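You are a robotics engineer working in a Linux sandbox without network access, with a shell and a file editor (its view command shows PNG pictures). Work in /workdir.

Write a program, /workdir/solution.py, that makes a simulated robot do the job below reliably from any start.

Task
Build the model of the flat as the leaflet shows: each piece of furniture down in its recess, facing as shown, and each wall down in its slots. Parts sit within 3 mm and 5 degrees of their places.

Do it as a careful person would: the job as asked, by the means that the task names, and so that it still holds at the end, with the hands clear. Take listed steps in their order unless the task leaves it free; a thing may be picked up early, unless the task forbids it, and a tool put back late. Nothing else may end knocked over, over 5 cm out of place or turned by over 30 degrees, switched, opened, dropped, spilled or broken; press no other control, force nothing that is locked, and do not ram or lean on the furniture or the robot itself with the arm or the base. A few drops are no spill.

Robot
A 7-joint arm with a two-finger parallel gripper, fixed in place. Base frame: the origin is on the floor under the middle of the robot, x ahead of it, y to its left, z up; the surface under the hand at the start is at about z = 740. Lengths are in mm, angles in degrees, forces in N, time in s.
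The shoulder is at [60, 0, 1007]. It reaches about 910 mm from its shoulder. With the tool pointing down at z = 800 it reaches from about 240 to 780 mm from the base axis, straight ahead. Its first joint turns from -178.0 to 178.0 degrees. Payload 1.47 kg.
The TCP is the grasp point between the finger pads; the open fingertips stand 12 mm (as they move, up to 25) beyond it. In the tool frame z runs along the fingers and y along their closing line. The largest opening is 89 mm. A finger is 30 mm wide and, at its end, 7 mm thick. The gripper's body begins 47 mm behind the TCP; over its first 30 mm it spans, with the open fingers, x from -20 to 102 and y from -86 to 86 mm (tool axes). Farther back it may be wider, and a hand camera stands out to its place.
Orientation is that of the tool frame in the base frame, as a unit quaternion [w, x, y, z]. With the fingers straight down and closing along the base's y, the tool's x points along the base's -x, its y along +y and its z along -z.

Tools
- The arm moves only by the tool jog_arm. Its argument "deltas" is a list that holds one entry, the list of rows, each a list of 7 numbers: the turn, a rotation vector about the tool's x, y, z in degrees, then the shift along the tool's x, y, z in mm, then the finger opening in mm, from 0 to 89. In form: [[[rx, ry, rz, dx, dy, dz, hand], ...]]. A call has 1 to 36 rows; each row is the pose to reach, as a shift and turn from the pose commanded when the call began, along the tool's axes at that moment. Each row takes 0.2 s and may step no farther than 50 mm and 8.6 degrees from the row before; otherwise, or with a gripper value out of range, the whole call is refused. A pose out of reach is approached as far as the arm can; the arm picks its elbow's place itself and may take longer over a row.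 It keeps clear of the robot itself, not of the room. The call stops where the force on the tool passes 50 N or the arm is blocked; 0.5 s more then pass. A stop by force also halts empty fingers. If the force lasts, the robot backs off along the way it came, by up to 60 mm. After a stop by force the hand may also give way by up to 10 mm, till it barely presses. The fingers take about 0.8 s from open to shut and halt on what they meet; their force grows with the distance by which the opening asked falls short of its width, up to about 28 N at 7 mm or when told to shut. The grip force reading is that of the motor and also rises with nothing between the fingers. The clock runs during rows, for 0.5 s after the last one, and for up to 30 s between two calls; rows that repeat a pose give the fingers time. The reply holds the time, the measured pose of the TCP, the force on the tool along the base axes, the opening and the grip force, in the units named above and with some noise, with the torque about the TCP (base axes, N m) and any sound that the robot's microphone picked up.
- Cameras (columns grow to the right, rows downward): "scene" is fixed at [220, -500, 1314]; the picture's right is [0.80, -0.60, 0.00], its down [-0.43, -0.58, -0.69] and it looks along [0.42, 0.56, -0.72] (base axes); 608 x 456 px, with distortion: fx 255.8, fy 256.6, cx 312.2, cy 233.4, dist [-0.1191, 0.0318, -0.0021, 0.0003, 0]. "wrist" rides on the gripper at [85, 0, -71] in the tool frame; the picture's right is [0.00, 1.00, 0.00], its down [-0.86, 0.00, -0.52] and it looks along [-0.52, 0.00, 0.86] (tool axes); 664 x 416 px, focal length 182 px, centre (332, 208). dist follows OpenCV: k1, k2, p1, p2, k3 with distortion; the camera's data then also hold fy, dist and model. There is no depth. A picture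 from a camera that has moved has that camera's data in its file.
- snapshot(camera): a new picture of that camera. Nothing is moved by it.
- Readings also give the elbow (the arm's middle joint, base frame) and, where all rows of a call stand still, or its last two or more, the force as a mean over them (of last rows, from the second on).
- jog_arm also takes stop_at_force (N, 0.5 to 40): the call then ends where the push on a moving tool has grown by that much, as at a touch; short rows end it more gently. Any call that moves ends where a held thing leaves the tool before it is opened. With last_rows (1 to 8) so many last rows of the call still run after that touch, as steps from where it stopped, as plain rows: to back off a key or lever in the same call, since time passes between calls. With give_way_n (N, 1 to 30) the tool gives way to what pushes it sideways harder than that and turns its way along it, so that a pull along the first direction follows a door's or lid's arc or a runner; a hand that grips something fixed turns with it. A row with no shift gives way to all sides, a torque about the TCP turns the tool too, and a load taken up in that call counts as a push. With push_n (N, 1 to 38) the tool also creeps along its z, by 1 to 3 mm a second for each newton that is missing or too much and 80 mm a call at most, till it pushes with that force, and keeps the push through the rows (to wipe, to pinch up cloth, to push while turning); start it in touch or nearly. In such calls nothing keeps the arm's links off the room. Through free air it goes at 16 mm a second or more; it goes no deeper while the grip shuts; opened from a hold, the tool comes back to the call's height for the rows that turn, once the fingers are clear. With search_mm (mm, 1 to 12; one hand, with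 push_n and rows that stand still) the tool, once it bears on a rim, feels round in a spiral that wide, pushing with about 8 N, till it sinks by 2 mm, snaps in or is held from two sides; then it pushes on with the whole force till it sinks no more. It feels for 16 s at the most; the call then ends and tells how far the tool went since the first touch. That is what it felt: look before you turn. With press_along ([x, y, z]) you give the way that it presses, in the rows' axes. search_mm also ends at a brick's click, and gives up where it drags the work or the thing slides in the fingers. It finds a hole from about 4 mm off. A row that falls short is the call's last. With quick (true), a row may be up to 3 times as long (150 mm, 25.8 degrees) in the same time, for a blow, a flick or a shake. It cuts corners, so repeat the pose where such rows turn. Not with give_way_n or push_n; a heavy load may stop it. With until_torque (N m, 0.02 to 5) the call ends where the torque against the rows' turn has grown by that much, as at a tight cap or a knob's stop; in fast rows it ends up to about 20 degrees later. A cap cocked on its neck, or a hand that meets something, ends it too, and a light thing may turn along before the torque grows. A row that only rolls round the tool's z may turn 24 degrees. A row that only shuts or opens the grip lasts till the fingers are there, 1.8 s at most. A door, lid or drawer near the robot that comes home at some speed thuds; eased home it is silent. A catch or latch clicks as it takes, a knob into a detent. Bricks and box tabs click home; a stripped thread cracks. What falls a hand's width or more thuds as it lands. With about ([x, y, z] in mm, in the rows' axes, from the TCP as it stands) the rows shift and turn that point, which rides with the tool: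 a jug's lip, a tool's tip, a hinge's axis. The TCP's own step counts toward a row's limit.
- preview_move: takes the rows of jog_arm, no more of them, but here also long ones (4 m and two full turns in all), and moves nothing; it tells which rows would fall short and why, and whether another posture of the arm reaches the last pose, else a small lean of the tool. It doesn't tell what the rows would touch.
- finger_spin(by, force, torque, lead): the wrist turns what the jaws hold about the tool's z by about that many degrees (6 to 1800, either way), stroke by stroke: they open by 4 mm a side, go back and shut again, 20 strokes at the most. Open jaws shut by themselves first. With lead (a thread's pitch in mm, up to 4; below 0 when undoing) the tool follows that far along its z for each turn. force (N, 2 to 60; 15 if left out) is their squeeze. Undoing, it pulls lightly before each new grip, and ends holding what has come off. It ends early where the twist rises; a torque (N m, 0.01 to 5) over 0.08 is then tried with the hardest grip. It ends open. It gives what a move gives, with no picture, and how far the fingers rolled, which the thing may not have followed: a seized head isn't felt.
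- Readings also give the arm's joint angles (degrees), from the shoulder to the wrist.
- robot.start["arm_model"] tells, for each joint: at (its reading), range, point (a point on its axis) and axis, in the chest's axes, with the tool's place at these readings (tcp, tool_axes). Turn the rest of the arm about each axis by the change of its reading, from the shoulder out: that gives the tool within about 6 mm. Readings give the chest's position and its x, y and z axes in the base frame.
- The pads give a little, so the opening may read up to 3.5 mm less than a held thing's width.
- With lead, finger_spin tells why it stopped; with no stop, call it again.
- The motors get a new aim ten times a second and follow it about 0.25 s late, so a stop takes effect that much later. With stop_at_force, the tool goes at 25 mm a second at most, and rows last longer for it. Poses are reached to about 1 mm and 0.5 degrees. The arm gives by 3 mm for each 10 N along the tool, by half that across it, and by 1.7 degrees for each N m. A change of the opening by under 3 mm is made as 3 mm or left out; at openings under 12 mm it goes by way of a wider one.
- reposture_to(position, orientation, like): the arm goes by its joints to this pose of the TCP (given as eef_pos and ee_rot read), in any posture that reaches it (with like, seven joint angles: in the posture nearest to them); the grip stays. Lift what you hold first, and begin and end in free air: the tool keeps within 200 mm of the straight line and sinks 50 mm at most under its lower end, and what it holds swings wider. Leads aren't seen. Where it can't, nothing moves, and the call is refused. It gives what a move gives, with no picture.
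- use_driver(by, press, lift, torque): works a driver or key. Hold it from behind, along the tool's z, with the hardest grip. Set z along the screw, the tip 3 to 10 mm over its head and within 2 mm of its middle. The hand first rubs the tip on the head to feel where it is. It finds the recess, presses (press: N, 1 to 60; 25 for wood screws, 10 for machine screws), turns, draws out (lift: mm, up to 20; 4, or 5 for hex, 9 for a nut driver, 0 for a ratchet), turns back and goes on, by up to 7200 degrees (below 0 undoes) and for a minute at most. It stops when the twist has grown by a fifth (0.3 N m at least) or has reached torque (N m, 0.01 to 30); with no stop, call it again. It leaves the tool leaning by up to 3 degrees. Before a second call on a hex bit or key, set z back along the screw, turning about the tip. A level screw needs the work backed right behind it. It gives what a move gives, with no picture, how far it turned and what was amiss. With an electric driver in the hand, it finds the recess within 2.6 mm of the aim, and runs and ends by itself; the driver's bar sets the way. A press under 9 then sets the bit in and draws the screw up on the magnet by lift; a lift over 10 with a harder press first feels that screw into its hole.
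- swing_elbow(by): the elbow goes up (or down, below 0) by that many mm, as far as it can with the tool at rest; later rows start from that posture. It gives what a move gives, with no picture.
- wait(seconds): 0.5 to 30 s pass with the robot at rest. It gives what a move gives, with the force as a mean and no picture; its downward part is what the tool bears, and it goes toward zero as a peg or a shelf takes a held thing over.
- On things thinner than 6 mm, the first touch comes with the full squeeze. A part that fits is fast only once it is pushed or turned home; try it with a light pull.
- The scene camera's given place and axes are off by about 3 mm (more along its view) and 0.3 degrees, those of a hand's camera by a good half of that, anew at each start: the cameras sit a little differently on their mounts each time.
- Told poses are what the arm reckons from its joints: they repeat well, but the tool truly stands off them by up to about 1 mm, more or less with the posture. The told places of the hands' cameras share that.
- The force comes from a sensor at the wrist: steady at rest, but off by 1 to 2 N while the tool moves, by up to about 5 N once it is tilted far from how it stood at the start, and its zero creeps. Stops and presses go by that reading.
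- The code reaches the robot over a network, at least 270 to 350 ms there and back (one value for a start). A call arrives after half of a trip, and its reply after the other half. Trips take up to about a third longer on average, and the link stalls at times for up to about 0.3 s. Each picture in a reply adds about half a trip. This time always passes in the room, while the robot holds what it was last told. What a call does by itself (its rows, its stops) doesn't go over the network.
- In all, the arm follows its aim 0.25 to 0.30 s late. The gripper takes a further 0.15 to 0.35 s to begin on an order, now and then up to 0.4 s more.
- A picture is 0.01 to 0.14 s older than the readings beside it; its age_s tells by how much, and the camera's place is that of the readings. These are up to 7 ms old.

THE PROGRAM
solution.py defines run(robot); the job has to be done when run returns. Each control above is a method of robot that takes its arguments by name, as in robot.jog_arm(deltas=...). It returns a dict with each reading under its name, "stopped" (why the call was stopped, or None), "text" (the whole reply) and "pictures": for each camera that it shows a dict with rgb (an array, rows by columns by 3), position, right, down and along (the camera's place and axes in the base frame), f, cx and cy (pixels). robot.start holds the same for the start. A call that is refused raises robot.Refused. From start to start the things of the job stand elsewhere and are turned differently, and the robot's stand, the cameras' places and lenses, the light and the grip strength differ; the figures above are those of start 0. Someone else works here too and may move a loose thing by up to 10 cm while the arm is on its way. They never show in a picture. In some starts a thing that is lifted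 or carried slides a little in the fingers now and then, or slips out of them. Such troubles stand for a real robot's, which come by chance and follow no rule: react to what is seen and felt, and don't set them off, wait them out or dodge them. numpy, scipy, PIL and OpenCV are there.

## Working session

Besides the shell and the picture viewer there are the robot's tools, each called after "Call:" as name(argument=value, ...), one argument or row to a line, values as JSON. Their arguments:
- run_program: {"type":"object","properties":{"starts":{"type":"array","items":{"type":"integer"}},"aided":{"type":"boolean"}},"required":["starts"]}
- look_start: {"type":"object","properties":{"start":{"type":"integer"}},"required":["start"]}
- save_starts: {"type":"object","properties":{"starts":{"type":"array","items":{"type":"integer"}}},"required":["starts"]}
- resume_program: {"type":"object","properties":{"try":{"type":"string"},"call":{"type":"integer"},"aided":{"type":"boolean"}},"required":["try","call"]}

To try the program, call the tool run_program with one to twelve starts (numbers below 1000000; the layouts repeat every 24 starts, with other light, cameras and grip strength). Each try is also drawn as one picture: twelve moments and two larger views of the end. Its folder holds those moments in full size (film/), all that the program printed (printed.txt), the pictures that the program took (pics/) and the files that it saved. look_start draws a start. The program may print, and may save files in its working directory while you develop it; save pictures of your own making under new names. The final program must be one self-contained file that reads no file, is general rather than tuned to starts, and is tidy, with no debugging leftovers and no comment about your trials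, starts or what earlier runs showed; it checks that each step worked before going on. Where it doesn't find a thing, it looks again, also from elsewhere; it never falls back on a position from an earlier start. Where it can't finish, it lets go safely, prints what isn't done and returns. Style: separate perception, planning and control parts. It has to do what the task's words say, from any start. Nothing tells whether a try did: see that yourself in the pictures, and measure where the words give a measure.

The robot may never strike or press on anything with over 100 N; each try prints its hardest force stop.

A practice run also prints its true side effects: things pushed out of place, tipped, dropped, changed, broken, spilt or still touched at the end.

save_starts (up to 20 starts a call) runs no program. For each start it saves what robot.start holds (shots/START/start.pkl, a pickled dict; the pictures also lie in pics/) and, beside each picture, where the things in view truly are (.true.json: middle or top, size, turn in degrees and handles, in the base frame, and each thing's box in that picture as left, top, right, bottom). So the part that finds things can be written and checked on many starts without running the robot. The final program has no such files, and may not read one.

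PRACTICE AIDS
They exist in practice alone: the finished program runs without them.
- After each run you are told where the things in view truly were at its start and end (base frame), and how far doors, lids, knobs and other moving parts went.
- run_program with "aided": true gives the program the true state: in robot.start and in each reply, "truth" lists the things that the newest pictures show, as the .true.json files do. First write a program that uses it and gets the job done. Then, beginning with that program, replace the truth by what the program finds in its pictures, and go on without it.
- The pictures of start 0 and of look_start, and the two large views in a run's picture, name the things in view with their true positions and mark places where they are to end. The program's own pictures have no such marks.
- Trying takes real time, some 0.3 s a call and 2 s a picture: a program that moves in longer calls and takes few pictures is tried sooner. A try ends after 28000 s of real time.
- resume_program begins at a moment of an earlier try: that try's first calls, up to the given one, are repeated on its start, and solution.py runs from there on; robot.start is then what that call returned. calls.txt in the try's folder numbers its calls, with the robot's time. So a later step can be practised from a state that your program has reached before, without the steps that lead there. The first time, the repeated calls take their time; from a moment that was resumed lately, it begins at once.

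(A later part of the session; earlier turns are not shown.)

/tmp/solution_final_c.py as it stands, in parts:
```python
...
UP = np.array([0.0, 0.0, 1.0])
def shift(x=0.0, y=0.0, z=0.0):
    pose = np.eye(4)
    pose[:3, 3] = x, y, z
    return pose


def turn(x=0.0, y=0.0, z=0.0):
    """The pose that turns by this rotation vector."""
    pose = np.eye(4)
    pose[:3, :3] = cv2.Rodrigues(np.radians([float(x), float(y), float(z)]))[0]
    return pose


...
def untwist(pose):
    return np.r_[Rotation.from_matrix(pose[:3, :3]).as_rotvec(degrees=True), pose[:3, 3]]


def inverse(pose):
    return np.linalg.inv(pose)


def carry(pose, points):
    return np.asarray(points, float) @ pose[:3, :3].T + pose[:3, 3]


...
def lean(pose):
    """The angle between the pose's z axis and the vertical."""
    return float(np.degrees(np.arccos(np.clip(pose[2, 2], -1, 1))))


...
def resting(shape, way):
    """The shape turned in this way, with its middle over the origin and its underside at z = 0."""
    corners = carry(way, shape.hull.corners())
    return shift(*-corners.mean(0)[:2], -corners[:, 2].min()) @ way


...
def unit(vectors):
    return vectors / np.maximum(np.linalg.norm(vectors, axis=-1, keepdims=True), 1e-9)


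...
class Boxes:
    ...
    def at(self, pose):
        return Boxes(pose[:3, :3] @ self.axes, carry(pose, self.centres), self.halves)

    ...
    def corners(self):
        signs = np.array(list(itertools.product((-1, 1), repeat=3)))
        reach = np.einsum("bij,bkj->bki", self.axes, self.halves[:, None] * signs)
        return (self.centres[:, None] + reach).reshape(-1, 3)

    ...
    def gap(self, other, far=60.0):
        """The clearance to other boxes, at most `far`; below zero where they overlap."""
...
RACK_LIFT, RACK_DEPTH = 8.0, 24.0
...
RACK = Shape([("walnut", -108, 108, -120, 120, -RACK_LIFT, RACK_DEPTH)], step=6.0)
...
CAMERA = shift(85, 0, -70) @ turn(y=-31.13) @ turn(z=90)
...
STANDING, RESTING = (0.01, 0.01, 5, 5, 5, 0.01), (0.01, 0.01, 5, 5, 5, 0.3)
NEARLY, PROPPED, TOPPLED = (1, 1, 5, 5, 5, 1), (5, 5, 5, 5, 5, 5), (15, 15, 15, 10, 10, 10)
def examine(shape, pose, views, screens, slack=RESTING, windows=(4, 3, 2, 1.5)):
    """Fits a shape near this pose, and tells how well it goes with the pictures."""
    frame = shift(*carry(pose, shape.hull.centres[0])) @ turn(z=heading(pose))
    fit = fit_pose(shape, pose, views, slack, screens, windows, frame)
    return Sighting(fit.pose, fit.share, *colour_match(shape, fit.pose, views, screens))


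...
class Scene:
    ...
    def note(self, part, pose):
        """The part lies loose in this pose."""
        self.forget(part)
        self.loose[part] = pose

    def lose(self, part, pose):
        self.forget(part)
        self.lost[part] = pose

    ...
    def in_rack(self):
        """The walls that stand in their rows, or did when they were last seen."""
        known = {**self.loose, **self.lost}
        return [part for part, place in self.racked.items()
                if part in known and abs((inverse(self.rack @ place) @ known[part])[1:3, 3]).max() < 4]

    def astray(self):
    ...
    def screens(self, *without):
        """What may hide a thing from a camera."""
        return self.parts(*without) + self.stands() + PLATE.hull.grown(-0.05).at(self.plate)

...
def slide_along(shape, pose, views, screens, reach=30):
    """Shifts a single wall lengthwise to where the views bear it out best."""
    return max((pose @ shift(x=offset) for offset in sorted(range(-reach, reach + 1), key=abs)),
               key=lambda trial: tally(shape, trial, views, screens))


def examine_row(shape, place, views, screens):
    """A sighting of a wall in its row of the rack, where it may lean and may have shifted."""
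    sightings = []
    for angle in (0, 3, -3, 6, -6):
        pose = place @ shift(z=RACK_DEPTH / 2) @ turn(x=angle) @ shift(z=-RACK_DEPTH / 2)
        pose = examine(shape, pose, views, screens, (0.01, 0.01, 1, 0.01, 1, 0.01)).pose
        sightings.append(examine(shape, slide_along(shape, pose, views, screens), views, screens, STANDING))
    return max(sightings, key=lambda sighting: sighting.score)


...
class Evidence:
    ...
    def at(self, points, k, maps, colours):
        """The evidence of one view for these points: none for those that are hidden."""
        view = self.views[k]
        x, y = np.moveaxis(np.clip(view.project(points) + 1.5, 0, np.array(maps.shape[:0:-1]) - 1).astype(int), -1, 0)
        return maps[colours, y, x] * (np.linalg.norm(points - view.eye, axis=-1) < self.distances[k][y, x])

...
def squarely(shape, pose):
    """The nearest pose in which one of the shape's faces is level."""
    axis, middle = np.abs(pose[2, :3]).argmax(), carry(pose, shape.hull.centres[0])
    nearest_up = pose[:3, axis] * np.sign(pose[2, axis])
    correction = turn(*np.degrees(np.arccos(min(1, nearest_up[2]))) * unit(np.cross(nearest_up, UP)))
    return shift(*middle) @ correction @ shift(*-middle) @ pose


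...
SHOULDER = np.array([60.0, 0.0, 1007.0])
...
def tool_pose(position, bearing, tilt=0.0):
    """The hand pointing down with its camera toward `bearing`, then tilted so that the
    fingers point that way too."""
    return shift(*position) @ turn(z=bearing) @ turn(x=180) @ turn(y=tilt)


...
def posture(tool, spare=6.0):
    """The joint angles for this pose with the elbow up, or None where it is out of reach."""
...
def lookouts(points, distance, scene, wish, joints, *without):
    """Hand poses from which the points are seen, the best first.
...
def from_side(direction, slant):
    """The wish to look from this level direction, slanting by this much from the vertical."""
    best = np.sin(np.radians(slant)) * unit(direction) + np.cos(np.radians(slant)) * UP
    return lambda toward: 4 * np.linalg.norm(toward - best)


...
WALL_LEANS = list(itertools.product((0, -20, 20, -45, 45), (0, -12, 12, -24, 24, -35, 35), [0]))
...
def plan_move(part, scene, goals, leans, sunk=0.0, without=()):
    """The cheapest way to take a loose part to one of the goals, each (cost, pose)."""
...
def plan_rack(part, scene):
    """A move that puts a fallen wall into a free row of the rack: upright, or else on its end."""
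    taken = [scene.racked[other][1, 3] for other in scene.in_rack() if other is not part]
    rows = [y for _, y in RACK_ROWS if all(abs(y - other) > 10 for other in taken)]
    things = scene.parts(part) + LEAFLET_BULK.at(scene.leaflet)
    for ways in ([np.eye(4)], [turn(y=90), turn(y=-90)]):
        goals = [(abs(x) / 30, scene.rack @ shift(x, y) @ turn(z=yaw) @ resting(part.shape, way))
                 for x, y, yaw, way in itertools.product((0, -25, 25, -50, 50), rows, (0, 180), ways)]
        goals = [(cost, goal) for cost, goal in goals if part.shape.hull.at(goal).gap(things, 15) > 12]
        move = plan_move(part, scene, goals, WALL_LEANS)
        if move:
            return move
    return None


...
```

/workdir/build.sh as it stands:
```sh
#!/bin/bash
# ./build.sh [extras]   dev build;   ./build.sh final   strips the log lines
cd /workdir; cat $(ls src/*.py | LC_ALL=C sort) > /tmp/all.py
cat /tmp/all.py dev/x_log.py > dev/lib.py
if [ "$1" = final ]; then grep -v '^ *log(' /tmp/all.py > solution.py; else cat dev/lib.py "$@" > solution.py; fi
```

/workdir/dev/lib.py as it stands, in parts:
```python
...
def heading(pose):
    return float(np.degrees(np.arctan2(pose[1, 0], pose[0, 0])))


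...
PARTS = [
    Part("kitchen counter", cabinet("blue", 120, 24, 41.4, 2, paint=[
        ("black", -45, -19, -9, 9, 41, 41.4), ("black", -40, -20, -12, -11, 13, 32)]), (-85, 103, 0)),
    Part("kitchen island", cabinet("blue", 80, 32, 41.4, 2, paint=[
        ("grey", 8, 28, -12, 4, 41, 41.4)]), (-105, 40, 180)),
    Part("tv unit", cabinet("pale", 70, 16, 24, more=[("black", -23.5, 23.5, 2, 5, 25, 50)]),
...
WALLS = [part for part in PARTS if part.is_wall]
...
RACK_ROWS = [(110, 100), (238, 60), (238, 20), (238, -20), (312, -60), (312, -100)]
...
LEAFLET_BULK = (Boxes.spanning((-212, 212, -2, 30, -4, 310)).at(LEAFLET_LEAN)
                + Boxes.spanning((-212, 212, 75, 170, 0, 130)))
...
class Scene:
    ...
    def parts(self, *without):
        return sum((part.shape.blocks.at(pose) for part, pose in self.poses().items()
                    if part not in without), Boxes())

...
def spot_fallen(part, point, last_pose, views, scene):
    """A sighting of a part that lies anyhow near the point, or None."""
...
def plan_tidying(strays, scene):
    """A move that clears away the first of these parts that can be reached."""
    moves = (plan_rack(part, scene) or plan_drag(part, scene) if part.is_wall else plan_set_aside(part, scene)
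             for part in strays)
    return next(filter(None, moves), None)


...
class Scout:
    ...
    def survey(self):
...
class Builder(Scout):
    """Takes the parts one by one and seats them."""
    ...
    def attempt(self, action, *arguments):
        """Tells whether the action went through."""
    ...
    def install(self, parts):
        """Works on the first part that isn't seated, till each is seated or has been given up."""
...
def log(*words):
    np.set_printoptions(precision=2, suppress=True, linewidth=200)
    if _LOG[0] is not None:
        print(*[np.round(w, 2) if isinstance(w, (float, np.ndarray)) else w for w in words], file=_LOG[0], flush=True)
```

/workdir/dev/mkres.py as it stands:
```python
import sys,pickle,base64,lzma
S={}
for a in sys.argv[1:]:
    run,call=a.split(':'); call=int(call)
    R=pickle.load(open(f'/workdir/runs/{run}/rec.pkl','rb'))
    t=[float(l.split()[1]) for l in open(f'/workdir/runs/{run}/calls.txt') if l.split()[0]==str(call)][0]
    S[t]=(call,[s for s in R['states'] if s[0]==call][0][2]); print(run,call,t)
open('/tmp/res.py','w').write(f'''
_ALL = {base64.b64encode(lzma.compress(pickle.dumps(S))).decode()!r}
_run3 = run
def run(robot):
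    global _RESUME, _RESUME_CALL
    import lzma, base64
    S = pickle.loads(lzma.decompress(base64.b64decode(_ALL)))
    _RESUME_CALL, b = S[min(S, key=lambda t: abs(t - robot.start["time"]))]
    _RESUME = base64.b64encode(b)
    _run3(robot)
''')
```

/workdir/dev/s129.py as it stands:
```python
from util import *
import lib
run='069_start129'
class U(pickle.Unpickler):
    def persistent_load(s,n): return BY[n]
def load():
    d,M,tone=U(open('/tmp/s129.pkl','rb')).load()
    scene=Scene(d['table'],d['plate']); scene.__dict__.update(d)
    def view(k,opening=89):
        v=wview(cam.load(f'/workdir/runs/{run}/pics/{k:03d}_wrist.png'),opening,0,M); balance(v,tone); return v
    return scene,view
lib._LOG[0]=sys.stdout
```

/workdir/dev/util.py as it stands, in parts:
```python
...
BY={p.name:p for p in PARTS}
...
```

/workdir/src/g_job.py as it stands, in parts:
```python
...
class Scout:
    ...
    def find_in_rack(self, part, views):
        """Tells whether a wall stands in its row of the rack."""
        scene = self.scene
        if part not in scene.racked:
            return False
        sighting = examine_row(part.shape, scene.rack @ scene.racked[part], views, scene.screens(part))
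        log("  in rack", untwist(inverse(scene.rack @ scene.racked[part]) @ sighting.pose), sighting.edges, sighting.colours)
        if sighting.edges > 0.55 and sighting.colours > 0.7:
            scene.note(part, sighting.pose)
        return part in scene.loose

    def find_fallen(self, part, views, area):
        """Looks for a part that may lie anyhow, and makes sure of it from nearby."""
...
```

View /tmp/m.png

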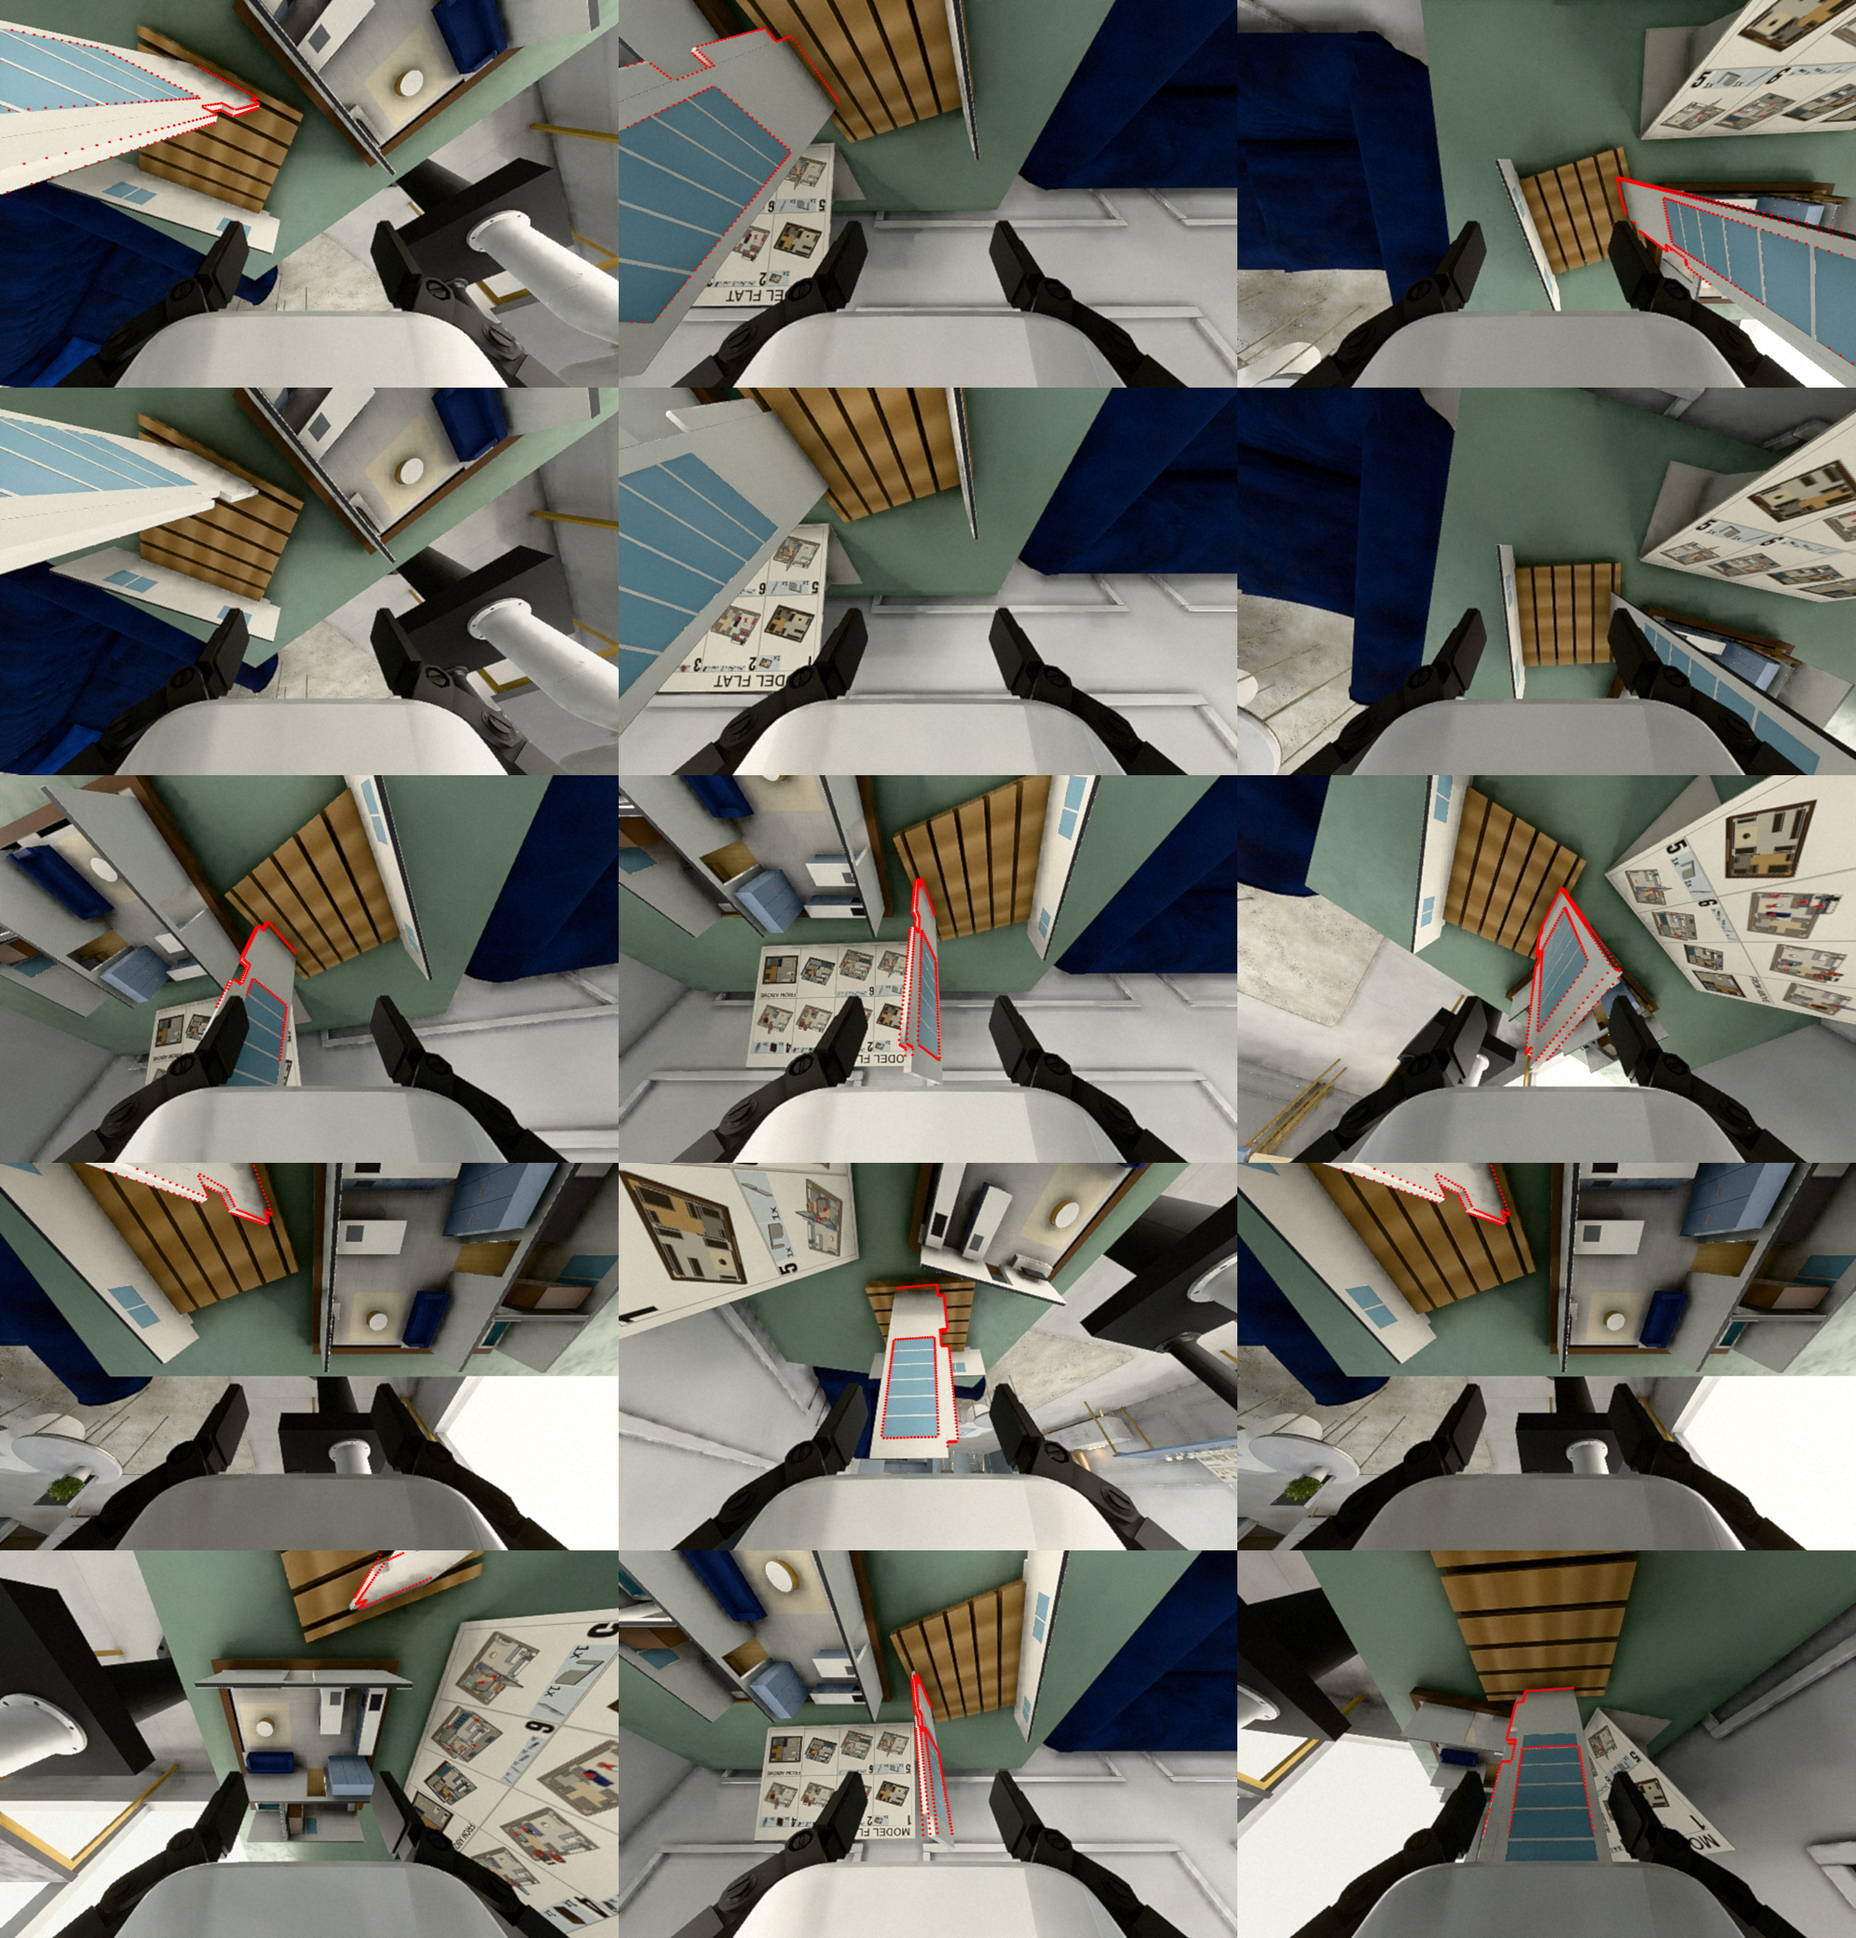

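```bash
cd /workdir; grep -n "STANDING\|TOPPLED\|PROPPED\|NEARLY" src/c_vision.py src/d_finding.py; sed -n '/^def fit_pose/,/^def /p' src/c_vision.py; sed -n '/^class Sighting/,/^class Ground/p' src/d_finding.py src/c_vision.py | head -90; grep -n "racked\|in_rack" src/*.py | cut -c1-170
```

```text
src/d_finding.py:192:STANDING, RESTING = (0.01, 0.01, 5, 5, 5, 0.01), (0.01, 0.01, 5, 5, 5, 0.3)
src/d_finding.py:193:NEARLY, PROPPED, TOPPLED = (1, 1, 5, 5, 5, 1), (5, 5, 5, 5, 5, 5), (15, 15, 15, 10, 10, 10)
def fit_pose(shape, pose, views, slack, screens=Boxes(), windows=(5, 3, 2, 1.5), frame=None):
    """Moves the shape until its edges lie on those in the pictures.

    `slack` tells how far it may be expected to turn about and shift along the axes of `frame`,
    which is its own unless given.
    """
    frame = pose if frame is None else frame
    about = inverse(pose) @ frame
    stiffness = 1 / np.maximum(slack, 1e-3) ** 2
    nudges = [about @ twist(step) @ inverse(about) for step in 0.01 * np.eye(6)]
    for window in windows:
        found = [find_edges(view, shape, pose, screens, window) for view in views]
        weights = np.concatenate([edges[3] for edges in found])
        if len(weights) < 6:
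            return Fit(pose)

        def misses(trial):
            return np.concatenate([((view.project(carry(trial, shape.edge_points[seen])) - pixels) * normals).sum(1)
                                   for view, (seen, normals, pixels, _) in zip(views, found)])

        for _ in range(3):
            miss = misses(pose)
            slopes = np.array([misses(pose @ nudge) - miss for nudge in nudges]).T / 0.01
            trust = weights / (1 + (miss / (0.3 * window)) ** 2) ** 2
            normal = slopes.T @ (slopes * trust[:, None]) + np.diag(stiffness)
            pull = slopes.T @ (trust * miss) + stiffness * untwist(inverse(frame) @ pose @ about)
            pose = pose @ about @ twist(-np.linalg.solve(normal, pull)) @ inverse(about)
    agree = (np.abs(misses(pose)) < 0.8) & (weights > 0.15)
    return Fit(twist(untwist(pose)), len(weights), float(agree.mean()))


def find_plate(view, height):
class Sighting:
    """Where a part seems to be, how well its edges and colours agree, and how much shows."""
    pose: np.ndarray
    edges: float
    colours: float
    pixels: float

    @property
    def score(self):
        return (self.edges + self.colours) / 2

    @property
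    def merit(self):
        """A score that neither edges nor colours alone can earn."""
        return self.edges * self.colours


# How freely a thing may turn about and shift along its level axes and the vertical.
STANDING, RESTING = (0.01, 0.01, 5, 5, 5, 0.01), (0.01, 0.01, 5, 5, 5, 0.3)
NEARLY, PROPPED, TOPPLED = (1, 1, 5, 5, 5, 1), (5, 5, 5, 5, 5, 5), (15, 15, 15, 10, 10, 10)


def examine(shape, pose, views, screens, slack=RESTING, windows=(4, 3, 2, 1.5)):
    """Fits a shape near this pose, and tells how well it goes with the pictures."""
    frame = shift(*carry(pose, shape.hull.centres[0])) @ turn(z=heading(pose))
    fit = fit_pose(shape, pose, views, slack, screens, windows, frame)
    return Sighting(fit.pose, fit.share, *colour_match(shape, fit.pose, views, screens))


def find_leaflet(views, plate):
    """The pose of the leaflet's foot: no table shows in its sheet, and table, lit or in shade, shows round it."""
    x, z = spread(-205, 205, 16), spread(5, 130, 16)
    foot, sides = np.c_[x, 0 * x, 0 * x], np.r_[np.c_[0 * z + 210, 0 * z, z], np.c_[0 * z - 210, 0 * z, z]]
    sheet = list(itertools.product(spread(-205, 205, 45), [0], spread(5, 290, 60)))
    outward = np.sign(sides) * [7, 0, 0]
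    paper = carry(LEAFLET_LEAN, np.r_[foot + 7 * UP, sides - outward, sheet])
    table = np.r_[foot - [0, 7, 0], carry(LEAFLET_LEAN, sides + outward)]
    points, signs = np.r_[paper, table], np.repeat([-1, 1], [len(paper), len(table)])
    places = np.array(list(itertools.product(np.arange(-300, 301, 8), np.arange(150, 400, 6), [-PLATE_SIZE[2]])))
    greens = [np.maximum(likeness(view.tones, "table"), likeness(view.tones, "shadow")) * ~view.covered(view.hand)
              for view in views]
    best = (-np.inf, None)
    for yaw in np.arange(-30, 31, 2):
        trial = carry(plate, places[:, None] + carry(turn(z=yaw), points))
        match = sum(read_pixels(np.pad(green, 1), view.project(trial) + 1) @ signs
                    for view, green in zip(views, greens))
        if match.max() > best[0]:
            best = (match.max(), plate @ shift(*places[match.argmax()]) @ turn(z=yaw))
    return best[1]


# ======================================================================================
# Perception: pictures, and poses from edges
# ======================================================================================

FAR = 2000.0


class View:
    """A picture with its camera. A wrist picture also knows the hand that stands in it."""

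    def __init__(self, picture):
        self.rgb = np.asarray(picture["rgb"], np.uint8)
        self.light = (self.rgb / np.float32(255)) ** 2.2
        self.told = shift(*picture["position"])
        axes = np.array([picture["right"], picture["down"], picture["along"]], float).T
        self.told[:3, :3] = Rotation.from_matrix(axes).as_matrix()
        self.pose = self.told
        self.focal = np.array([picture["f"], picture.get("fy", picture["f"])], float)
        self.centre = np.array([picture["cx"], picture["cy"]], float) - 0.5
        self.distortion = np.array(picture.get("dist", np.zeros(5)), float)
        self.tool, self.hand, self.tones = None, Boxes(), None

    def put_on_hand(self, opening, mount):
        self.tool, self.pose = self.told @ inverse(CAMERA), self.told @ mount
        self.hand = hand_outline(opening).at(self.tool)

    @property
    def eye(self):
        return self.pose[:3, 3]

    def project(self, points):
        """The pixels of these points; far outside the picture for those behind the camera."""
        local = (points - self.eye) @ self.pose[:3, :3]
        ahead = local[..., 2] > 0.3 * np.linalg.norm(local, axis=-1)
        flat = local[..., :2] / np.where(ahead, local[..., 2], 1e9)[..., None]
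        if self.distortion.any():
            k1, k2, p1, p2, k3 = self.distortion
            x, y = flat[..., 0], flat[..., 1]
            r2 = x * x + y * y
src/d_scene.py:34:    racked: dict = field(default_factory=dict)
src/d_scene.py:59:    def in_rack(self):
src/d_scene.py:62:        return [part for part, place in self.racked.items()
src/d_scene.py:67:        return [part for part in WALLS + FURNITURE if part in self.loose and part not in self.in_rack()
src/d_scene.py:103:        places += [(pose, 170, 190) for part, pose in self.lost.items() if part.is_wall and part not in self.in_rack()]
src/d_spotting.py:41:    screens = scene.parts(*scene.in_rack()) + PLATE.hull.at(scene.plate) + boards(rows).grown([6, 6, 0]).at(pose)
src/d_spotting.py:52:    screens = scene.parts(*scene.in_rack()) + PLATE.hull.at(scene.plate)
src/e_planning.py:441:    taken = [scene.racked[other][1, 3] for other in scene.in_rack() if other is not part]
src/g_job.py:143:        scene.racked = sort_walls(WALLS, scene.rack, RACK_ROWS, views + [view for view in sides if view])
src/g_job.py:144:        for part, place in scene.racked.items():
src/g_job.py:146:        log("walls", [(p.name[:5], *np.round(untwist(scene.racked[p])[[2, 4]]).tolist()) for p in WALLS])
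src/g_job.py:150:        rows = [(part.shape.size[0], scene.racked[part][1, 3]) for part in scene.in_rack()]
src/g_job.py:159:            for part in scene.in_rack():
src/g_job.py:160:                (scene.note if part in scene.loose else scene.lose)(part, rack @ scene.racked[part])
src/g_job.py:163:    def find_in_rack(self, part, views):
src/g_job.py:166:        if part not in scene.racked:
src/g_job.py:168:        sighting = examine_row(part.shape, scene.rack @ scene.racked[part], views, scene.screens(part))
src/g_job.py:169:        log("  in rack", untwist(inverse(scene.rack @ scene.racked[part]) @ sighting.pose), sighting.edges, sighting.colours)
src/g_job.py:202:            elif part.is_wall and not self.find_in_rack(part, views):
src/g_job.py:204:                self.find_in_rack(part, views)
src/g_job.py:360:        if part in scene.in_rack() and lean(self.origin) < 1:
src/g_job.py:361:            scene.racked[part] = inverse(scene.rack) @ self.origin
src/g_job.py:493:    def put_in_rack(self, place):
src/g_job.py:508:        scene.racked.pop(part, None)
src/g_job.py:510:            scene.racked[part] = inverse(scene.rack) @ place
src/g_job.py:516:            self.put_in_rack(move.goal if move.rescues_wall else scene.rack @ scene.racked[move.part])
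src/g_job.py:557:            upright = part in scene.in_rack() if part.is_wall else lean(scene.loose[part]) < 3
src/g_job.py:574:            self.put_in_rack(self.move.goal)
```

```bash
cd /workdir; python3 - <<'E'
def sub(f,a,b):
    s=open(f).read(); assert s.count(a)==1,(f,a,s.count(a)); open(f,'w').write(s.replace(a,b))
sub('src/e_planning.py','''    """A move that puts a fallen wall into a free row of the rack: upright, or else on its end."""
''','''    """A move that puts a fallen wall into a free row of the rack: upright, or else on its end.
    From there it is turned upright most easily if its top edge is toward the arm."""
''')
sub('src/e_planning.py','''        goals = [(cost, goal) for cost, goal in goals if part.shape.hull.at(goal).gap(things, 15) > 12]
''','''        goals = [(cost + 25 * (goal[:3, 2] @ (SHOULDER - goal[:3, 3]) < 0), goal) for cost, goal in goals
                 if part.shape.hull.at(goal).gap(things, 15) > 12]
''')
sub('src/d_scene.py','''        """The walls that stand in their rows, or did when they were last seen."""
        known = {**self.loose, **self.lost}
        return [part for part, place in self.racked.items()
                if part in known and abs((inverse(self.rack @ place) @ known[part])[1:3, 3]).max() < 4]
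''','''        """The walls that stand upright in their rows, or did when they were last seen."""
        known = {**self.loose, **self.lost}
        return [part for part, place in self.racked.items() if part in known and lean(place) < 1
                and abs((inverse(self.rack @ place) @ known[part])[1:3, 3]).max() < 4]

    def stands_at_rack(self, part, pose):
        """Whether the part is a wall, and stands upright in the rack or on it in this pose."""
        return (part.is_wall and self.rack is not None and lean(pose) < 2
                and part.shape.hull.at(pose).gap(RACK.blocks.at(self.rack), 3) < 2)
''')
sub('src/d_scene.py','''        places += [(pose, 170, 190) for part, pose in self.lost.items() if part.is_wall and part not in self.in_rack()]
''','''        places += [(pose, 170, max(190, 25 + np.ptp(carry(pose, part.shape.hull.corners())[:, 2])))
                   for part, pose in self.lost.items() if part.is_wall and part not in self.in_rack()]
''')
sub('src/d_spotting.py','''def examine_row(shape, place, views, screens):
    """A sighting of a wall in its row of the rack, where it may lean and may have shifted."""
    sightings = []
    for angle in (0, 3, -3, 6, -6):
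        pose = place @ shift(z=RACK_DEPTH / 2) @ turn(x=angle) @ shift(z=-RACK_DEPTH / 2)
        pose = examine(shape, pose, views, screens, (0.01, 0.01, 1, 0.01, 1, 0.01)).pose
        sightings.append(examine(shape, slide_along(shape, pose, views, screens), views, screens, STANDING))
    return max(sightings, key=lambda sighting: sighting.score)
''','''def examine_row(shape, rack, place, views, screens):
    """A sighting of a wall about its place in the rack, where it may lean and may have shifted."""
    row, sightings = shift(0, place[1, 3], RACK_DEPTH / 2), []
    for angle in (0, 3, -3, 6, -6):
        pose = rack @ row @ turn(x=angle) @ inverse(row) @ place
        if lean(place) < 1:
            pose = examine(shape, pose, views, screens, (0.01, 0.01, 1, 0.01, 1, 0.01)).pose
            sightings.append(examine(shape, slide_along(shape, pose, views, screens), views, screens, STANDING))
        else:
            sightings.append(examine(shape, pose, views, screens, NEARLY))
    return max(sightings, key=lambda sighting: sighting.score)
''')
sub('src/g_job.py','''examine_row(part.shape, scene.rack @ scene.racked[part], views, scene.screens(part))''','''examine_row(part.shape, scene.rack, scene.racked[part], views, scene.screens(part))''')
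sub('src/g_job.py','''        scene.racked.pop(part, None)
        if lean(place) < 1:
            scene.racked[part] = inverse(scene.rack) @ place
''','''        scene.racked[part] = inverse(scene.rack) @ place
''')
sub('src/g_job.py','''                scene.note(part, sighting.pose)
                for other in [] if part.is_wall''','''                scene.note(part, sighting.pose)
                if scene.stands_at_rack(part, sighting.pose):
                    scene.racked[part] = inverse(scene.rack) @ squarely(part.shape, sighting.pose)
                for other in [] if part.is_wall''')
E
./build.sh dev/x_rec.py; cp /tmp/solution_final_c.py solution.py; sed -n '/^def lean/,/^def /p;/^def heading/,/^def /p' src/a_geometry.py
cat > dev/t68.py <<'E'
from s129 import *
scene,view=load(); part=BY['balcony wall']; back=BY['back wall']
for yaw in (0,180):
  for way in (90,-90):
    p=scene.rack@shift(0,100)@turn(z=yaw)@resting(part.shape,turn(y=way))
    if p[:3,2]@unit((SHOULDER-p[:3,3])*[1,1,0])<0 and p[2,0]<0: last=p
place=inverse(scene.rack)@last
for ks in [(736,),(773,),(791,),(813,),(821,),(833,),(837,),(844,),(848,),(856,),(916,),(1168,),(1307,),(1333,)]:
    s=examine_row(part.shape,scene.rack,place,[view(k) for k in ks],scene.screens(part))
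    print(ks,untwist(inverse(last)@s.pose),round(s.edges,2),round(s.colours,2),round(s.pixels))
scene.racked[part]=place; scene.lose(part,last)
x,y,_=carry(inverse(scene.table),last[:3,3]); J=posture(tool_pose((450,0,1050),0))
for sp in [(x-50,y+30),(x+50,y-50)]:
    for pt,d in ((0,250),(95,180)):
        T=next(lookouts(carry(scene.table,[[*sp,pt]]),d,scene,from_above,J),None); print('look',pt,T is not None and carry(T,CAMERA[:3,3]))
for yaw in (30,150,270):
    T=next(lookouts(last[None,:3,3]-60*UP,260,scene,from_side((scene.table@turn(z=yaw))[:3,0],35),J,part),None); print('round',T is not None and carry(T,CAMERA[:3,3]))
scene.note(part,last)
for i in range(3):
    t=time.time(); m=plan_rack(part,scene); print(round(m.cost,1),'skew',m.skew,'lean',lean(m.goal),'toward',m.goal[:3,2]@unit(SHOULDER-m.goal[:3,3]),untwist(inverse(scene.rack)@m.goal)[3:],m.grip[:3,3],round(time.time()-t))
    scene.note(part,m.goal)
    if lean(m.goal)<1: break
E
timeout 560 python3 dev/t68.py
```

```text
def heading(pose):
    return float(np.degrees(np.arctan2(pose[1, 0], pose[0, 0])))


def lean(pose):
def lean(pose):
    """The angle between the pose's z axis and the vertical."""
    return float(np.degrees(np.arccos(np.clip(pose[2, 2], -1, 1))))


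def level(pose, z=None):
(736,) [ 0.62 -0.21  0.25  0.47  0.24 -0.7 ] 0.79 0.91 3862
(773,) [ 0.41 -0.97 -0.2   0.92 -0.46  1.02] 0.63 0.85 3901
(791,) [ 0.24  0.06 -0.06 -0.16 -1.56  0.91] 0.91 0.73 3041
(813,) [ 0.03 -0.06 -0.23 -0.09 -0.44  0.41] 0.96 0.77 7782
(821,) [-2.14 -0.28  0.13  0.23 -1.93  1.57] 0.78 0.89 3421
(833,) [ 0.11 -0.63 -6.05  1.44 14.49  0.92] 0.8 0.86 949
(837,) [-1.12  0.05 -4.95 -0.17 13.49  0.39] 0.98 0.79 5877
(844,) [-1.74  0.   -5.86  0.7  14.03  1.74] 0.92 0.98 585
(848,) [ 0.49 -0.07 -6.2   1.1  15.02  0.62] 0.98 0.77 5018
(856,) [-1.4  -0.2  -5.83  0.99 13.2   1.98] 0.86 0.92 2073
(916,) [-1.05 -0.02  0.07  0.01 -1.45  0.47] 0.83 0.98 132
(1168,) [ 0.22  0.07 -0.28  0.58 -1.19  0.3 ] 0.67 0.9 3820
(1307,) [ 0.17  0.66 -0.62 -0.12  0.57  1.75] 0.84 0.9 3751
(1333,) [  2.53  -0.07   5.59   0.72 -14.93   1.03] 0.3 0.23 1064
look 0 False
look 95 False
look 0 False
look 95 False
round False
round False
round [ 394.52  177.02 1072.61]
27.0 skew 4.065581140793927e-16 lean 89.99150771230853 toward -0.9846675787102139 [ 50. 100. 156.] [-149.12    0.     47.84] 17
27.0 skew 4.065581140793927e-16 lean 89.99150771230853 toward -0.9846675787102139 [ 50. 100. 156.] [-149.12    0.     47.84] 17
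27.0 skew 4.065581140793927e-16 lean 89.99150771230853 toward -0.9846675787102139 [ 50. 100. 156.] [-149.12    0.     47.84] 17
```

```bash
cd /workdir; python3 - <<'E'
def sub(f,a,b):
    s=open(f).read(); assert s.count(a)==1,(f,a,s.count(a)); open(f,'w').write(s.replace(a,b))
sub('src/e_planning.py','''        move = plan_move(part, scene, goals, WALL_LEANS)
''','''        move = plan_move(part, scene, sorted(goals, key=lambda option: option[0]), WALL_LEANS)
''')
sub('src/d_scene.py','''        places += [(pose, 170, max(190, 25 + np.ptp(carry(pose, part.shape.hull.corners())[:, 2])))
                   for part, pose in self.lost.items() if part.is_wall and part not in self.in_rack()]
''','''        for part, pose in self.lost.items():
            if part.is_wall and part not in self.in_rack():
                places += [(pose, 170, 190), (pose, 90, 20 + np.ptp(carry(pose, part.shape.hull.corners())[:, 2]))]
''')
E
./build.sh dev/x_rec.py; cp /tmp/solution_final_c.py solution.py; sed -i 's/^for ks in \[.*/for ks in [(736,)]:/' dev/t68.py; timeout 560 python3 dev/t68.py; sed -n '/^def resting/,/^def /p' src/*.py | head -12; cat src/b_zhand.py
```

```text
(736,) [ 0.62 -0.21  0.25  0.47  0.24 -0.7 ] 0.79 0.91 3862
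look 0 False
look 95 False
look 0 False
look 95 False
round [ 659.88   44.35 1137.35]
round False
round [ 437.91  177.02 1109.02]
27.0 skew 4.065581140793927e-16 lean 89.99150771230853 toward -0.9846675787102139 [ 50. 100. 156.] [-149.12    0.     47.84] 28
27.0 skew 4.065581140793927e-16 lean 89.99150771230853 toward -0.9846675787102139 [ 50. 100. 156.] [-149.12    0.     47.84] 29
27.0 skew 4.065581140793927e-16 lean 89.99150771230853 toward -0.9846675787102139 [ 50. 100. 156.] [-149.12    0.     47.84] 31
def resting(shape, way):
    """The shape turned in this way, with its middle over the origin and its underside at z = 0."""
    corners = carry(way, shape.hull.corners())
    return shift(*-corners.mean(0)[:2], -corners[:, 2].min()) @ way


def displacement(shape, a, b):


# ======================================================================================
# The hand's shape
# ======================================================================================

WIDEST = 89.0
CAMERA = shift(85, 0, -70) @ turn(y=-31.13) @ turn(z=90)


def tip_reach(opening):
    """How far the fingertips stand beyond the TCP."""
    return float(np.interp(opening, [0, 6, 16, 24, 34, 46, 55, 70, 89],
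                           [24.1, 24.6, 25.1, 25.1, 24.5, 23.2, 21.8, 18.5, 12.2]))


def finger_boxes(opening):
    tip, inner = tip_reach(opening), opening / 2
    spans = []
    for side in (-1, 1):
        for half, near, far, low, high in [(15.5, 0, 7, 0, 40), (8.5, 7, 11.5, 9, 40),
                                           (13, 1, 19, 38, 66), (9, 17, 34, 43, 72),
                                           (9, 32, 50, 52, 92)]:
            spans.append((-half, half, side * (inner + near), side * (inner + far),
                          tip - high, tip - low))
    return Boxes.spanning(*spans)


PALM = Boxes.spanning((-26, 35, -52, 52, -100, -46.5))
HAND_BODY = PALM + Boxes.spanning((-40, 40, -52, 52, -190, -85), (-62, -30, -22, 22, -128, -83),
                                  (35, 80, -10, 10, -128, -78), (76, 112, -18, 18, -102, -58),
                                  (-55, 55, -55, 55, -300, -190))


def hand_boxes(opening):
    return finger_boxes(opening) + HAND_BODY


def hand_outline(opening):
    """What of the hand stands in the wrist camera's way, with room for the mount's play."""
    return (finger_boxes(opening) + PALM).grown(np.array([2.5, 2.0, 2.5]))
```

```bash
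cd /workdir; cat > dev/t69.py <<'E'
from s129 import *
scene,view=load(); part=BY['balcony wall']; back=BY['back wall']
def chain(pose):
    scene.note(part,pose)
    for i in range(4):
        t=time.time(); m=plan_tidying([part],scene)
        if m is None: print('  none'); break
        if isinstance(m,Drag): print('  drag to',untwist(inverse(scene.table)@m.goal)[3:],heading(inverse(scene.table)@m.goal),round(time.time()-t))
        else: print('  ',round(m.cost,1),'skew',round(m.skew),'lean',round(lean(m.goal)),'toward',round(m.goal[:3,2]@unit(SHOULDER-m.goal[:3,3]),2),untwist(inverse(scene.rack)@m.goal)[3:],m.grip[:3,3],m.grip[:3,2],round(time.time()-t),flush=True)
        scene.note(part,m.goal)
        if lean(m.goal)<1: break
for first,near,pt in (((686,688),(691,694,697),(400,230,750)),((659,663),(667,670,674),(560,190,775))):
    last=shift(*pt); scene.lose(part,last)
    vs=[view(k) for k in first+near]
    s=spot_fallen(part,np.array(pt,float),last,vs,scene); print(untwist(s.pose),s.edges)
    pickle.dump(s.pose,open(f'/tmp/pose{first[0]}.pkl','wb'))
    chain(s.pose)
E
timeout 570 python3 dev/t69.py
```

```text
   fallen 0.81 0.89 1.02 95
   fallen 0.81 0.89 1.02 95
[ 89.58 -31.8  -17.84 447.18 320.81 756.86] 0.8075766686710764
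   8.9 skew 0 lean 90 toward 0.99 [-50. 100. 156.] [-149.12    0.     52.16] [ 0.94 -0.   -0.34] 26
   12.8 skew 12 lean 0 toward 0.37 [  0. -60.   0.] [-153.39    0.    111.14] [ 0.71 -0.   -0.71] 14
   fallen 0.84 0.81 0.91 90
   fallen 0.84 0.81 0.91 90
[ 89.75  -2.84  -2.88 625.55 248.49 769.88] 0.8428277282086479
  drag to [-378.79 -139.48  -24.3 ] 6.158908734536264e-15 55
   7.4 skew 0 lean 0 toward 0.38 [  0. 100.  -0.] [ -1.21  -0.   104.6 ] [ 0.  0. -1.] 4
```

```bash
cd /workdir; cat dev/resume.sh; for r in 049_start81 049_start87 063_start92; do python3 - <<E
import pickle
R=pickle.load(open('runs/$r/rec.pkl','rb')); print('$r',[(s[0],s[1]) for s in R['states'] if 'wall' in s[1]])
E
done; cat > dev/x_onend.py <<'E'


# ---- development: stand the balcony wall on its end in the rack, to practise getting it upright again
_plan_next, _stood = plan_next, []
def plan_next(part, scene, ready):
    if _stood or part.name != "balcony wall":
        return _plan_next(part, scene, ready)
    _stood.append(part)
    taken = [scene.racked[other][1, 3] for other in scene.in_rack() if other is not part]
    rows = [y for _, y in RACK_ROWS if all(abs(y - other) > 10 for other in taken)]
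    things = scene.parts(part) + LEAFLET_BULK.at(scene.leaflet)
    goals = [(abs(x) / 30, scene.rack @ shift(x, y) @ turn(z=yaw) @ resting(part.shape, way))
             for x, y, yaw, way in itertools.product((0, -25, 25, -50, 50), rows, (0, 180), [turn(y=90), turn(y=-90)])]
    goals = [(c, g) for c, g in goals if part.shape.hull.at(g).gap(things, 15) > 12 and g[:3, 2] @ (SHOULDER - g[:3, 3]) > 0]
    move = plan_move(part, scene, goals, WALL_LEANS)
    log("  ON END", move is not None)
    return move or _plan_next(part, scene, ready)
def _build_w(self):
    self.survey()
    self.install(PARTS)
    self.attempt(self.inspect, WALLS)
Builder.build = _build_w
E
```

```text
#!/bin/bash
# dev/resume.sh RUN CALL : dev build that begins from the state recorded at that call
cd /workdir; python3 - "$1" "$2" > /tmp/res.py <<'P'
import sys,pickle,base64
d=pickle.load(open(f'/workdir/runs/{sys.argv[1]}/rec.pkl','rb'))
s=[s for s in d['states'] if s[0]==int(sys.argv[2])][0]
print(f'_RESUME_CALL = {s[0]}\n_RESUME = "{base64.b64encode(s[2]).decode()}"')
P
./build.sh dev/x_rec.py /tmp/res.py "${@:3}"
049_start81 [(451, 'long inner wall'), (477, 'short inner wall'), (504, 'side wall'), (531, 'entrance wall'), (555, 'balcony wall'), (582, 'back wall')]
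049_start87 [(394, 'long inner wall'), (421, 'short inner wall'), (448, 'side wall'), (546, 'entrance wall'), (572, 'balcony wall'), (600, 'back wall')]
063_start92 [(422, 'long inner wall'), (448, 'short inner wall'), (474, 'side wall'), (500, 'entrance wall'), (524, 'balcony wall'), (550, 'back wall')]
```

```bash
cd /workdir; python3 dev/mkres.py 049_start81:555 049_start87:572 063_start92:524 && ./build.sh dev/x_rec.py /tmp/res.py dev/x_onend.py && python3 -c "import ast;ast.parse(open('solution.py').read())" && echo ok
```

```text
049_start81 555 1096.2
049_start87 572 1073.3
063_start92 524 970.2
ok
```

Call:
resume_program(
  try="049_start81",
  call=555,
)

```text
start 81: the program ran to its end; ended at 1442 s after 178 calls; force stops 0; side effects: none; picture: runs/070_start81/film.png
truly, at the start (base frame, mm): model sofa middle [459.0, -404.0, 757.0], turned -11.0 degrees; model coffee table middle [388.0, -496.0, 751.0], turned -120.0 degrees; model tv unit middle [564.0, -518.0, 765.0], turned -39.0 degrees; model bed middle [567.0, -359.0, 760.0], turned -100.0 degrees; model bathtub middle [544.0, -286.0, 754.0], turned 166.0 degrees; model washstand middle [819.0, -303.0, 760.0], turned -149.0 degrees; model desk middle [543.0, -432.0, 765.0], turned 17.0 degrees; model kitchen island middle [749.0, -105.0, 761.0], turned 93.0 degrees; model kitchen counter middle [806.0, -405.0, 761.0], turned 29.0 degrees; model larder middle [674.0, -350.0, 783.0], turned 124.0 degrees; model wardrobe middle [456.0, -490.0, 781.0], turned -34.0 degrees; model long inner wall middle [658.0, 229.0, 798.0], turned 18.0 degrees; model short inner wall middle [670.0, 191.0, 798.0], turned 18.0 degrees; model entrance wall middle [632.0, 305.0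, 798.0], turned 18.0 degrees; model side wall middle [645.0, 267.0, 798.0], turned 18.0 degrees; model back wall middle [607.0, 381.0, 798.0], turned 18.0 degrees
truly, at the end (base frame, mm): model sofa middle [499.0, -60.0, 778.0], turned 180.0 degrees; model coffee table middle [498.0, 15.0, 773.0], turned -127.0 degrees; model tv unit middle [493.0, 87.0, 786.0], turned 0.0 degrees; model bed middle [643.0, -172.0, 781.0], turned -90.0 degrees; model bathtub middle [472.0, -180.0, 779.0], turned -180.0 degrees; model washstand middle [463.0, -110.0, 781.0], turned 90.0 degrees; model desk middle [672.0, -112.0, 786.0], turned -90.0 degrees; model kitchen island middle [608.0, 55.0, 782.0], turned 90.0 degrees; model kitchen counter middle [671.0, 35.0, 782.0], turned -90.0 degrees; model larder middle [648.0, -65.0, 804.0], turned 180.0 degrees; model wardrobe middle [548.0, -169.0, 802.0], turned 90.0 degrees; model long inner wall middle [568.0, -85.0, 805.0], turned 0.0 degrees; model short inner wall middle [528.0, -144.0, 805.0], turned -90.0 degrees; model entrance wall middle [568.0, 103.0, 805.0], turned 0.0 degrees; model side wall middle [568.0, -203.0, 805.0], turned 0.0 degrees; model back wall middle [578.0, 416.0, 798.0], turned 32.0 degrees
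Setback: there is no way to the rack
Setback: there is no way to the rack
Setback: there is no way to the rack
Setback: there is no way to the rack
Setback: there is no way to the rack
Setback: there is no way to the rack
Setback: there is no way to the rack
Setback: there is no way to the rack
Setback: there is no way to the rack
Setback: there is no way to the rack
Setback: there is no way to the rack
Setback: there is no way to the rack
Setback: there is no way to the rack
Setback: there is no way to the rack
Setback: there is no way to the rack
Setback: there is no way to the rack
Setback: there is no way to the rack
Setback: there is no way to the rack
Setback: there is no way to the rack
Setback: there is no way to the rack
Setback: there is no way to the rack
Setback: there is no way to the rack
Setback: there is no way to the rack
Setback: there is no way to the rack
Setback: there is no way to the rack
Setback: there is no way to the rack
Setback: there is no way to the rack
Setback: there is no way to the rack
Setback: there is no way to the rack
Setback: there is no way to the rack
Setback: there is no way to the rack
Setback: there is no way to the rack
Setback: there is no way to the rack
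Setback: there is no way to the rack
Setback: there is no way to the rack
Setback: there is no way to the rack
Setback: there is no way to the rack
Setback: there is no way to the rack
Setback: there is no way to the rack
Setback: there is no way to the rack
Setback: there is no way to the rack
Setback: there is no way to the rack
Setback: there is no way to the rack
Setback: there is no way to the rack
Setback: there is no way to the rack
Setback: there is no way to the rack
Setback: there is no way to the rack
Setback: there is no way to the rack
Not in place: bathtub, balcony wall, back wall
```

```bash
cd /workdir; cp solution.py /tmp/solution_dev_onend.py; cp /tmp/solution_final_c.py solution.py; grep -v "^  view" runs/070_start81/log.txt | cut -c1-200 | head -70
```

```text
balcony wall
  @call 555 cpu 1 wall 0
  ON END True
  move balcony wall aside 10.4
  grip 6.0 of 6.0 [ 0.96 -0.38  1.18] tilt 45.0 [21.61  0.   97.39]
  hold ref 59
    stop: stopped in row 3: the force on the tool changed by as much as was asked; the commanded pose now lies on the ro [ 0.5 -0.4  1.2]
  rack 0 19.5 [ 0.5 -0.4  1.2]
kitchen counter
  seated 1.2 0.87 0.8 3577 up 1.9 0.9
kitchen island
  seated 1.3 0.95 0.86 3131 up 1.4 0.95
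tv unit
  seated 0.8 0.7 0.9 1255 up 2.1 0.78
coffee table
  seated 0.8 1.0 0.97 1073 up 0.5 1.0
sofa
  seated 1.0 0.67 0.84 2440 up 1.2 0.71
desk
  seated 1.4 0.82 0.65 845 up 2.2 0.83
washstand
  seated 0.9 0.82 0.76 738 up 1.2 0.84
bathtub
  seated 0.4 0.41 0.45 1642 up 5.7 0.49
  seated 0.4 0.37 0.44 7739 up 5.3 0.48
   fallen 0.83 0.6 0.28 7
   fallen 0.83 0.6 0.28 7
bed
  seated 0.9 0.64 0.27 3529 up 1.8 0.64
wardrobe
  seated 0.8 0.5 0.75 2282 up 1.0 0.48
  seated 0.9 0.62 0.81 6957 up -0.3 0.62
larder
  seated 0.8 0.9 0.95 3243 up 0.4 0.9
long inner wall
  seated 0.8 0.87 0.92 4420 up 0.3 0.87
short inner wall
  seated 0.5 0.59 0.94 1104 up 5.2 0.61
side wall
  seated 0.5 0.94 0.79 3535 up 0.5 0.93
entrance wall
  seated 0.7 0.67 0.89 3742 up 0.6 0.68
bathtub
  @call 597 cpu 37 wall 104
  in rack [-0.41  0.01  0.   -0.01 -0.76  0.73] 0.87 0.88
  found again balcony wall [ 117.14   19.34 -117.11  691.24  367.84  904.41]
  move balcony wall aside 9.5
  grip 6.0 of 6.0 [ 0.66 -0.65  1.29] tilt 44.94 [-153.39    0.    111.14]
  hold ref 102
TROUBLE there is no way to the rack
bathtub
TROUBLE there is no way to the rack
bathtub
TROUBLE there is no way to the rack
bathtub
TROUBLE there is no way to the rack
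bathtub
TROUBLE there is no way to the rack
bathtub
TROUBLE there is no way to the rack
bathtub
TROUBLE there is no way to the rack
bathtub
TROUBLE there is no way to the rack
bathtub
TROUBLE there is no way to the rack
bathtub
TROUBLE there is no way to the rack
bathtub
TROUBLE there is no way to the rack
```

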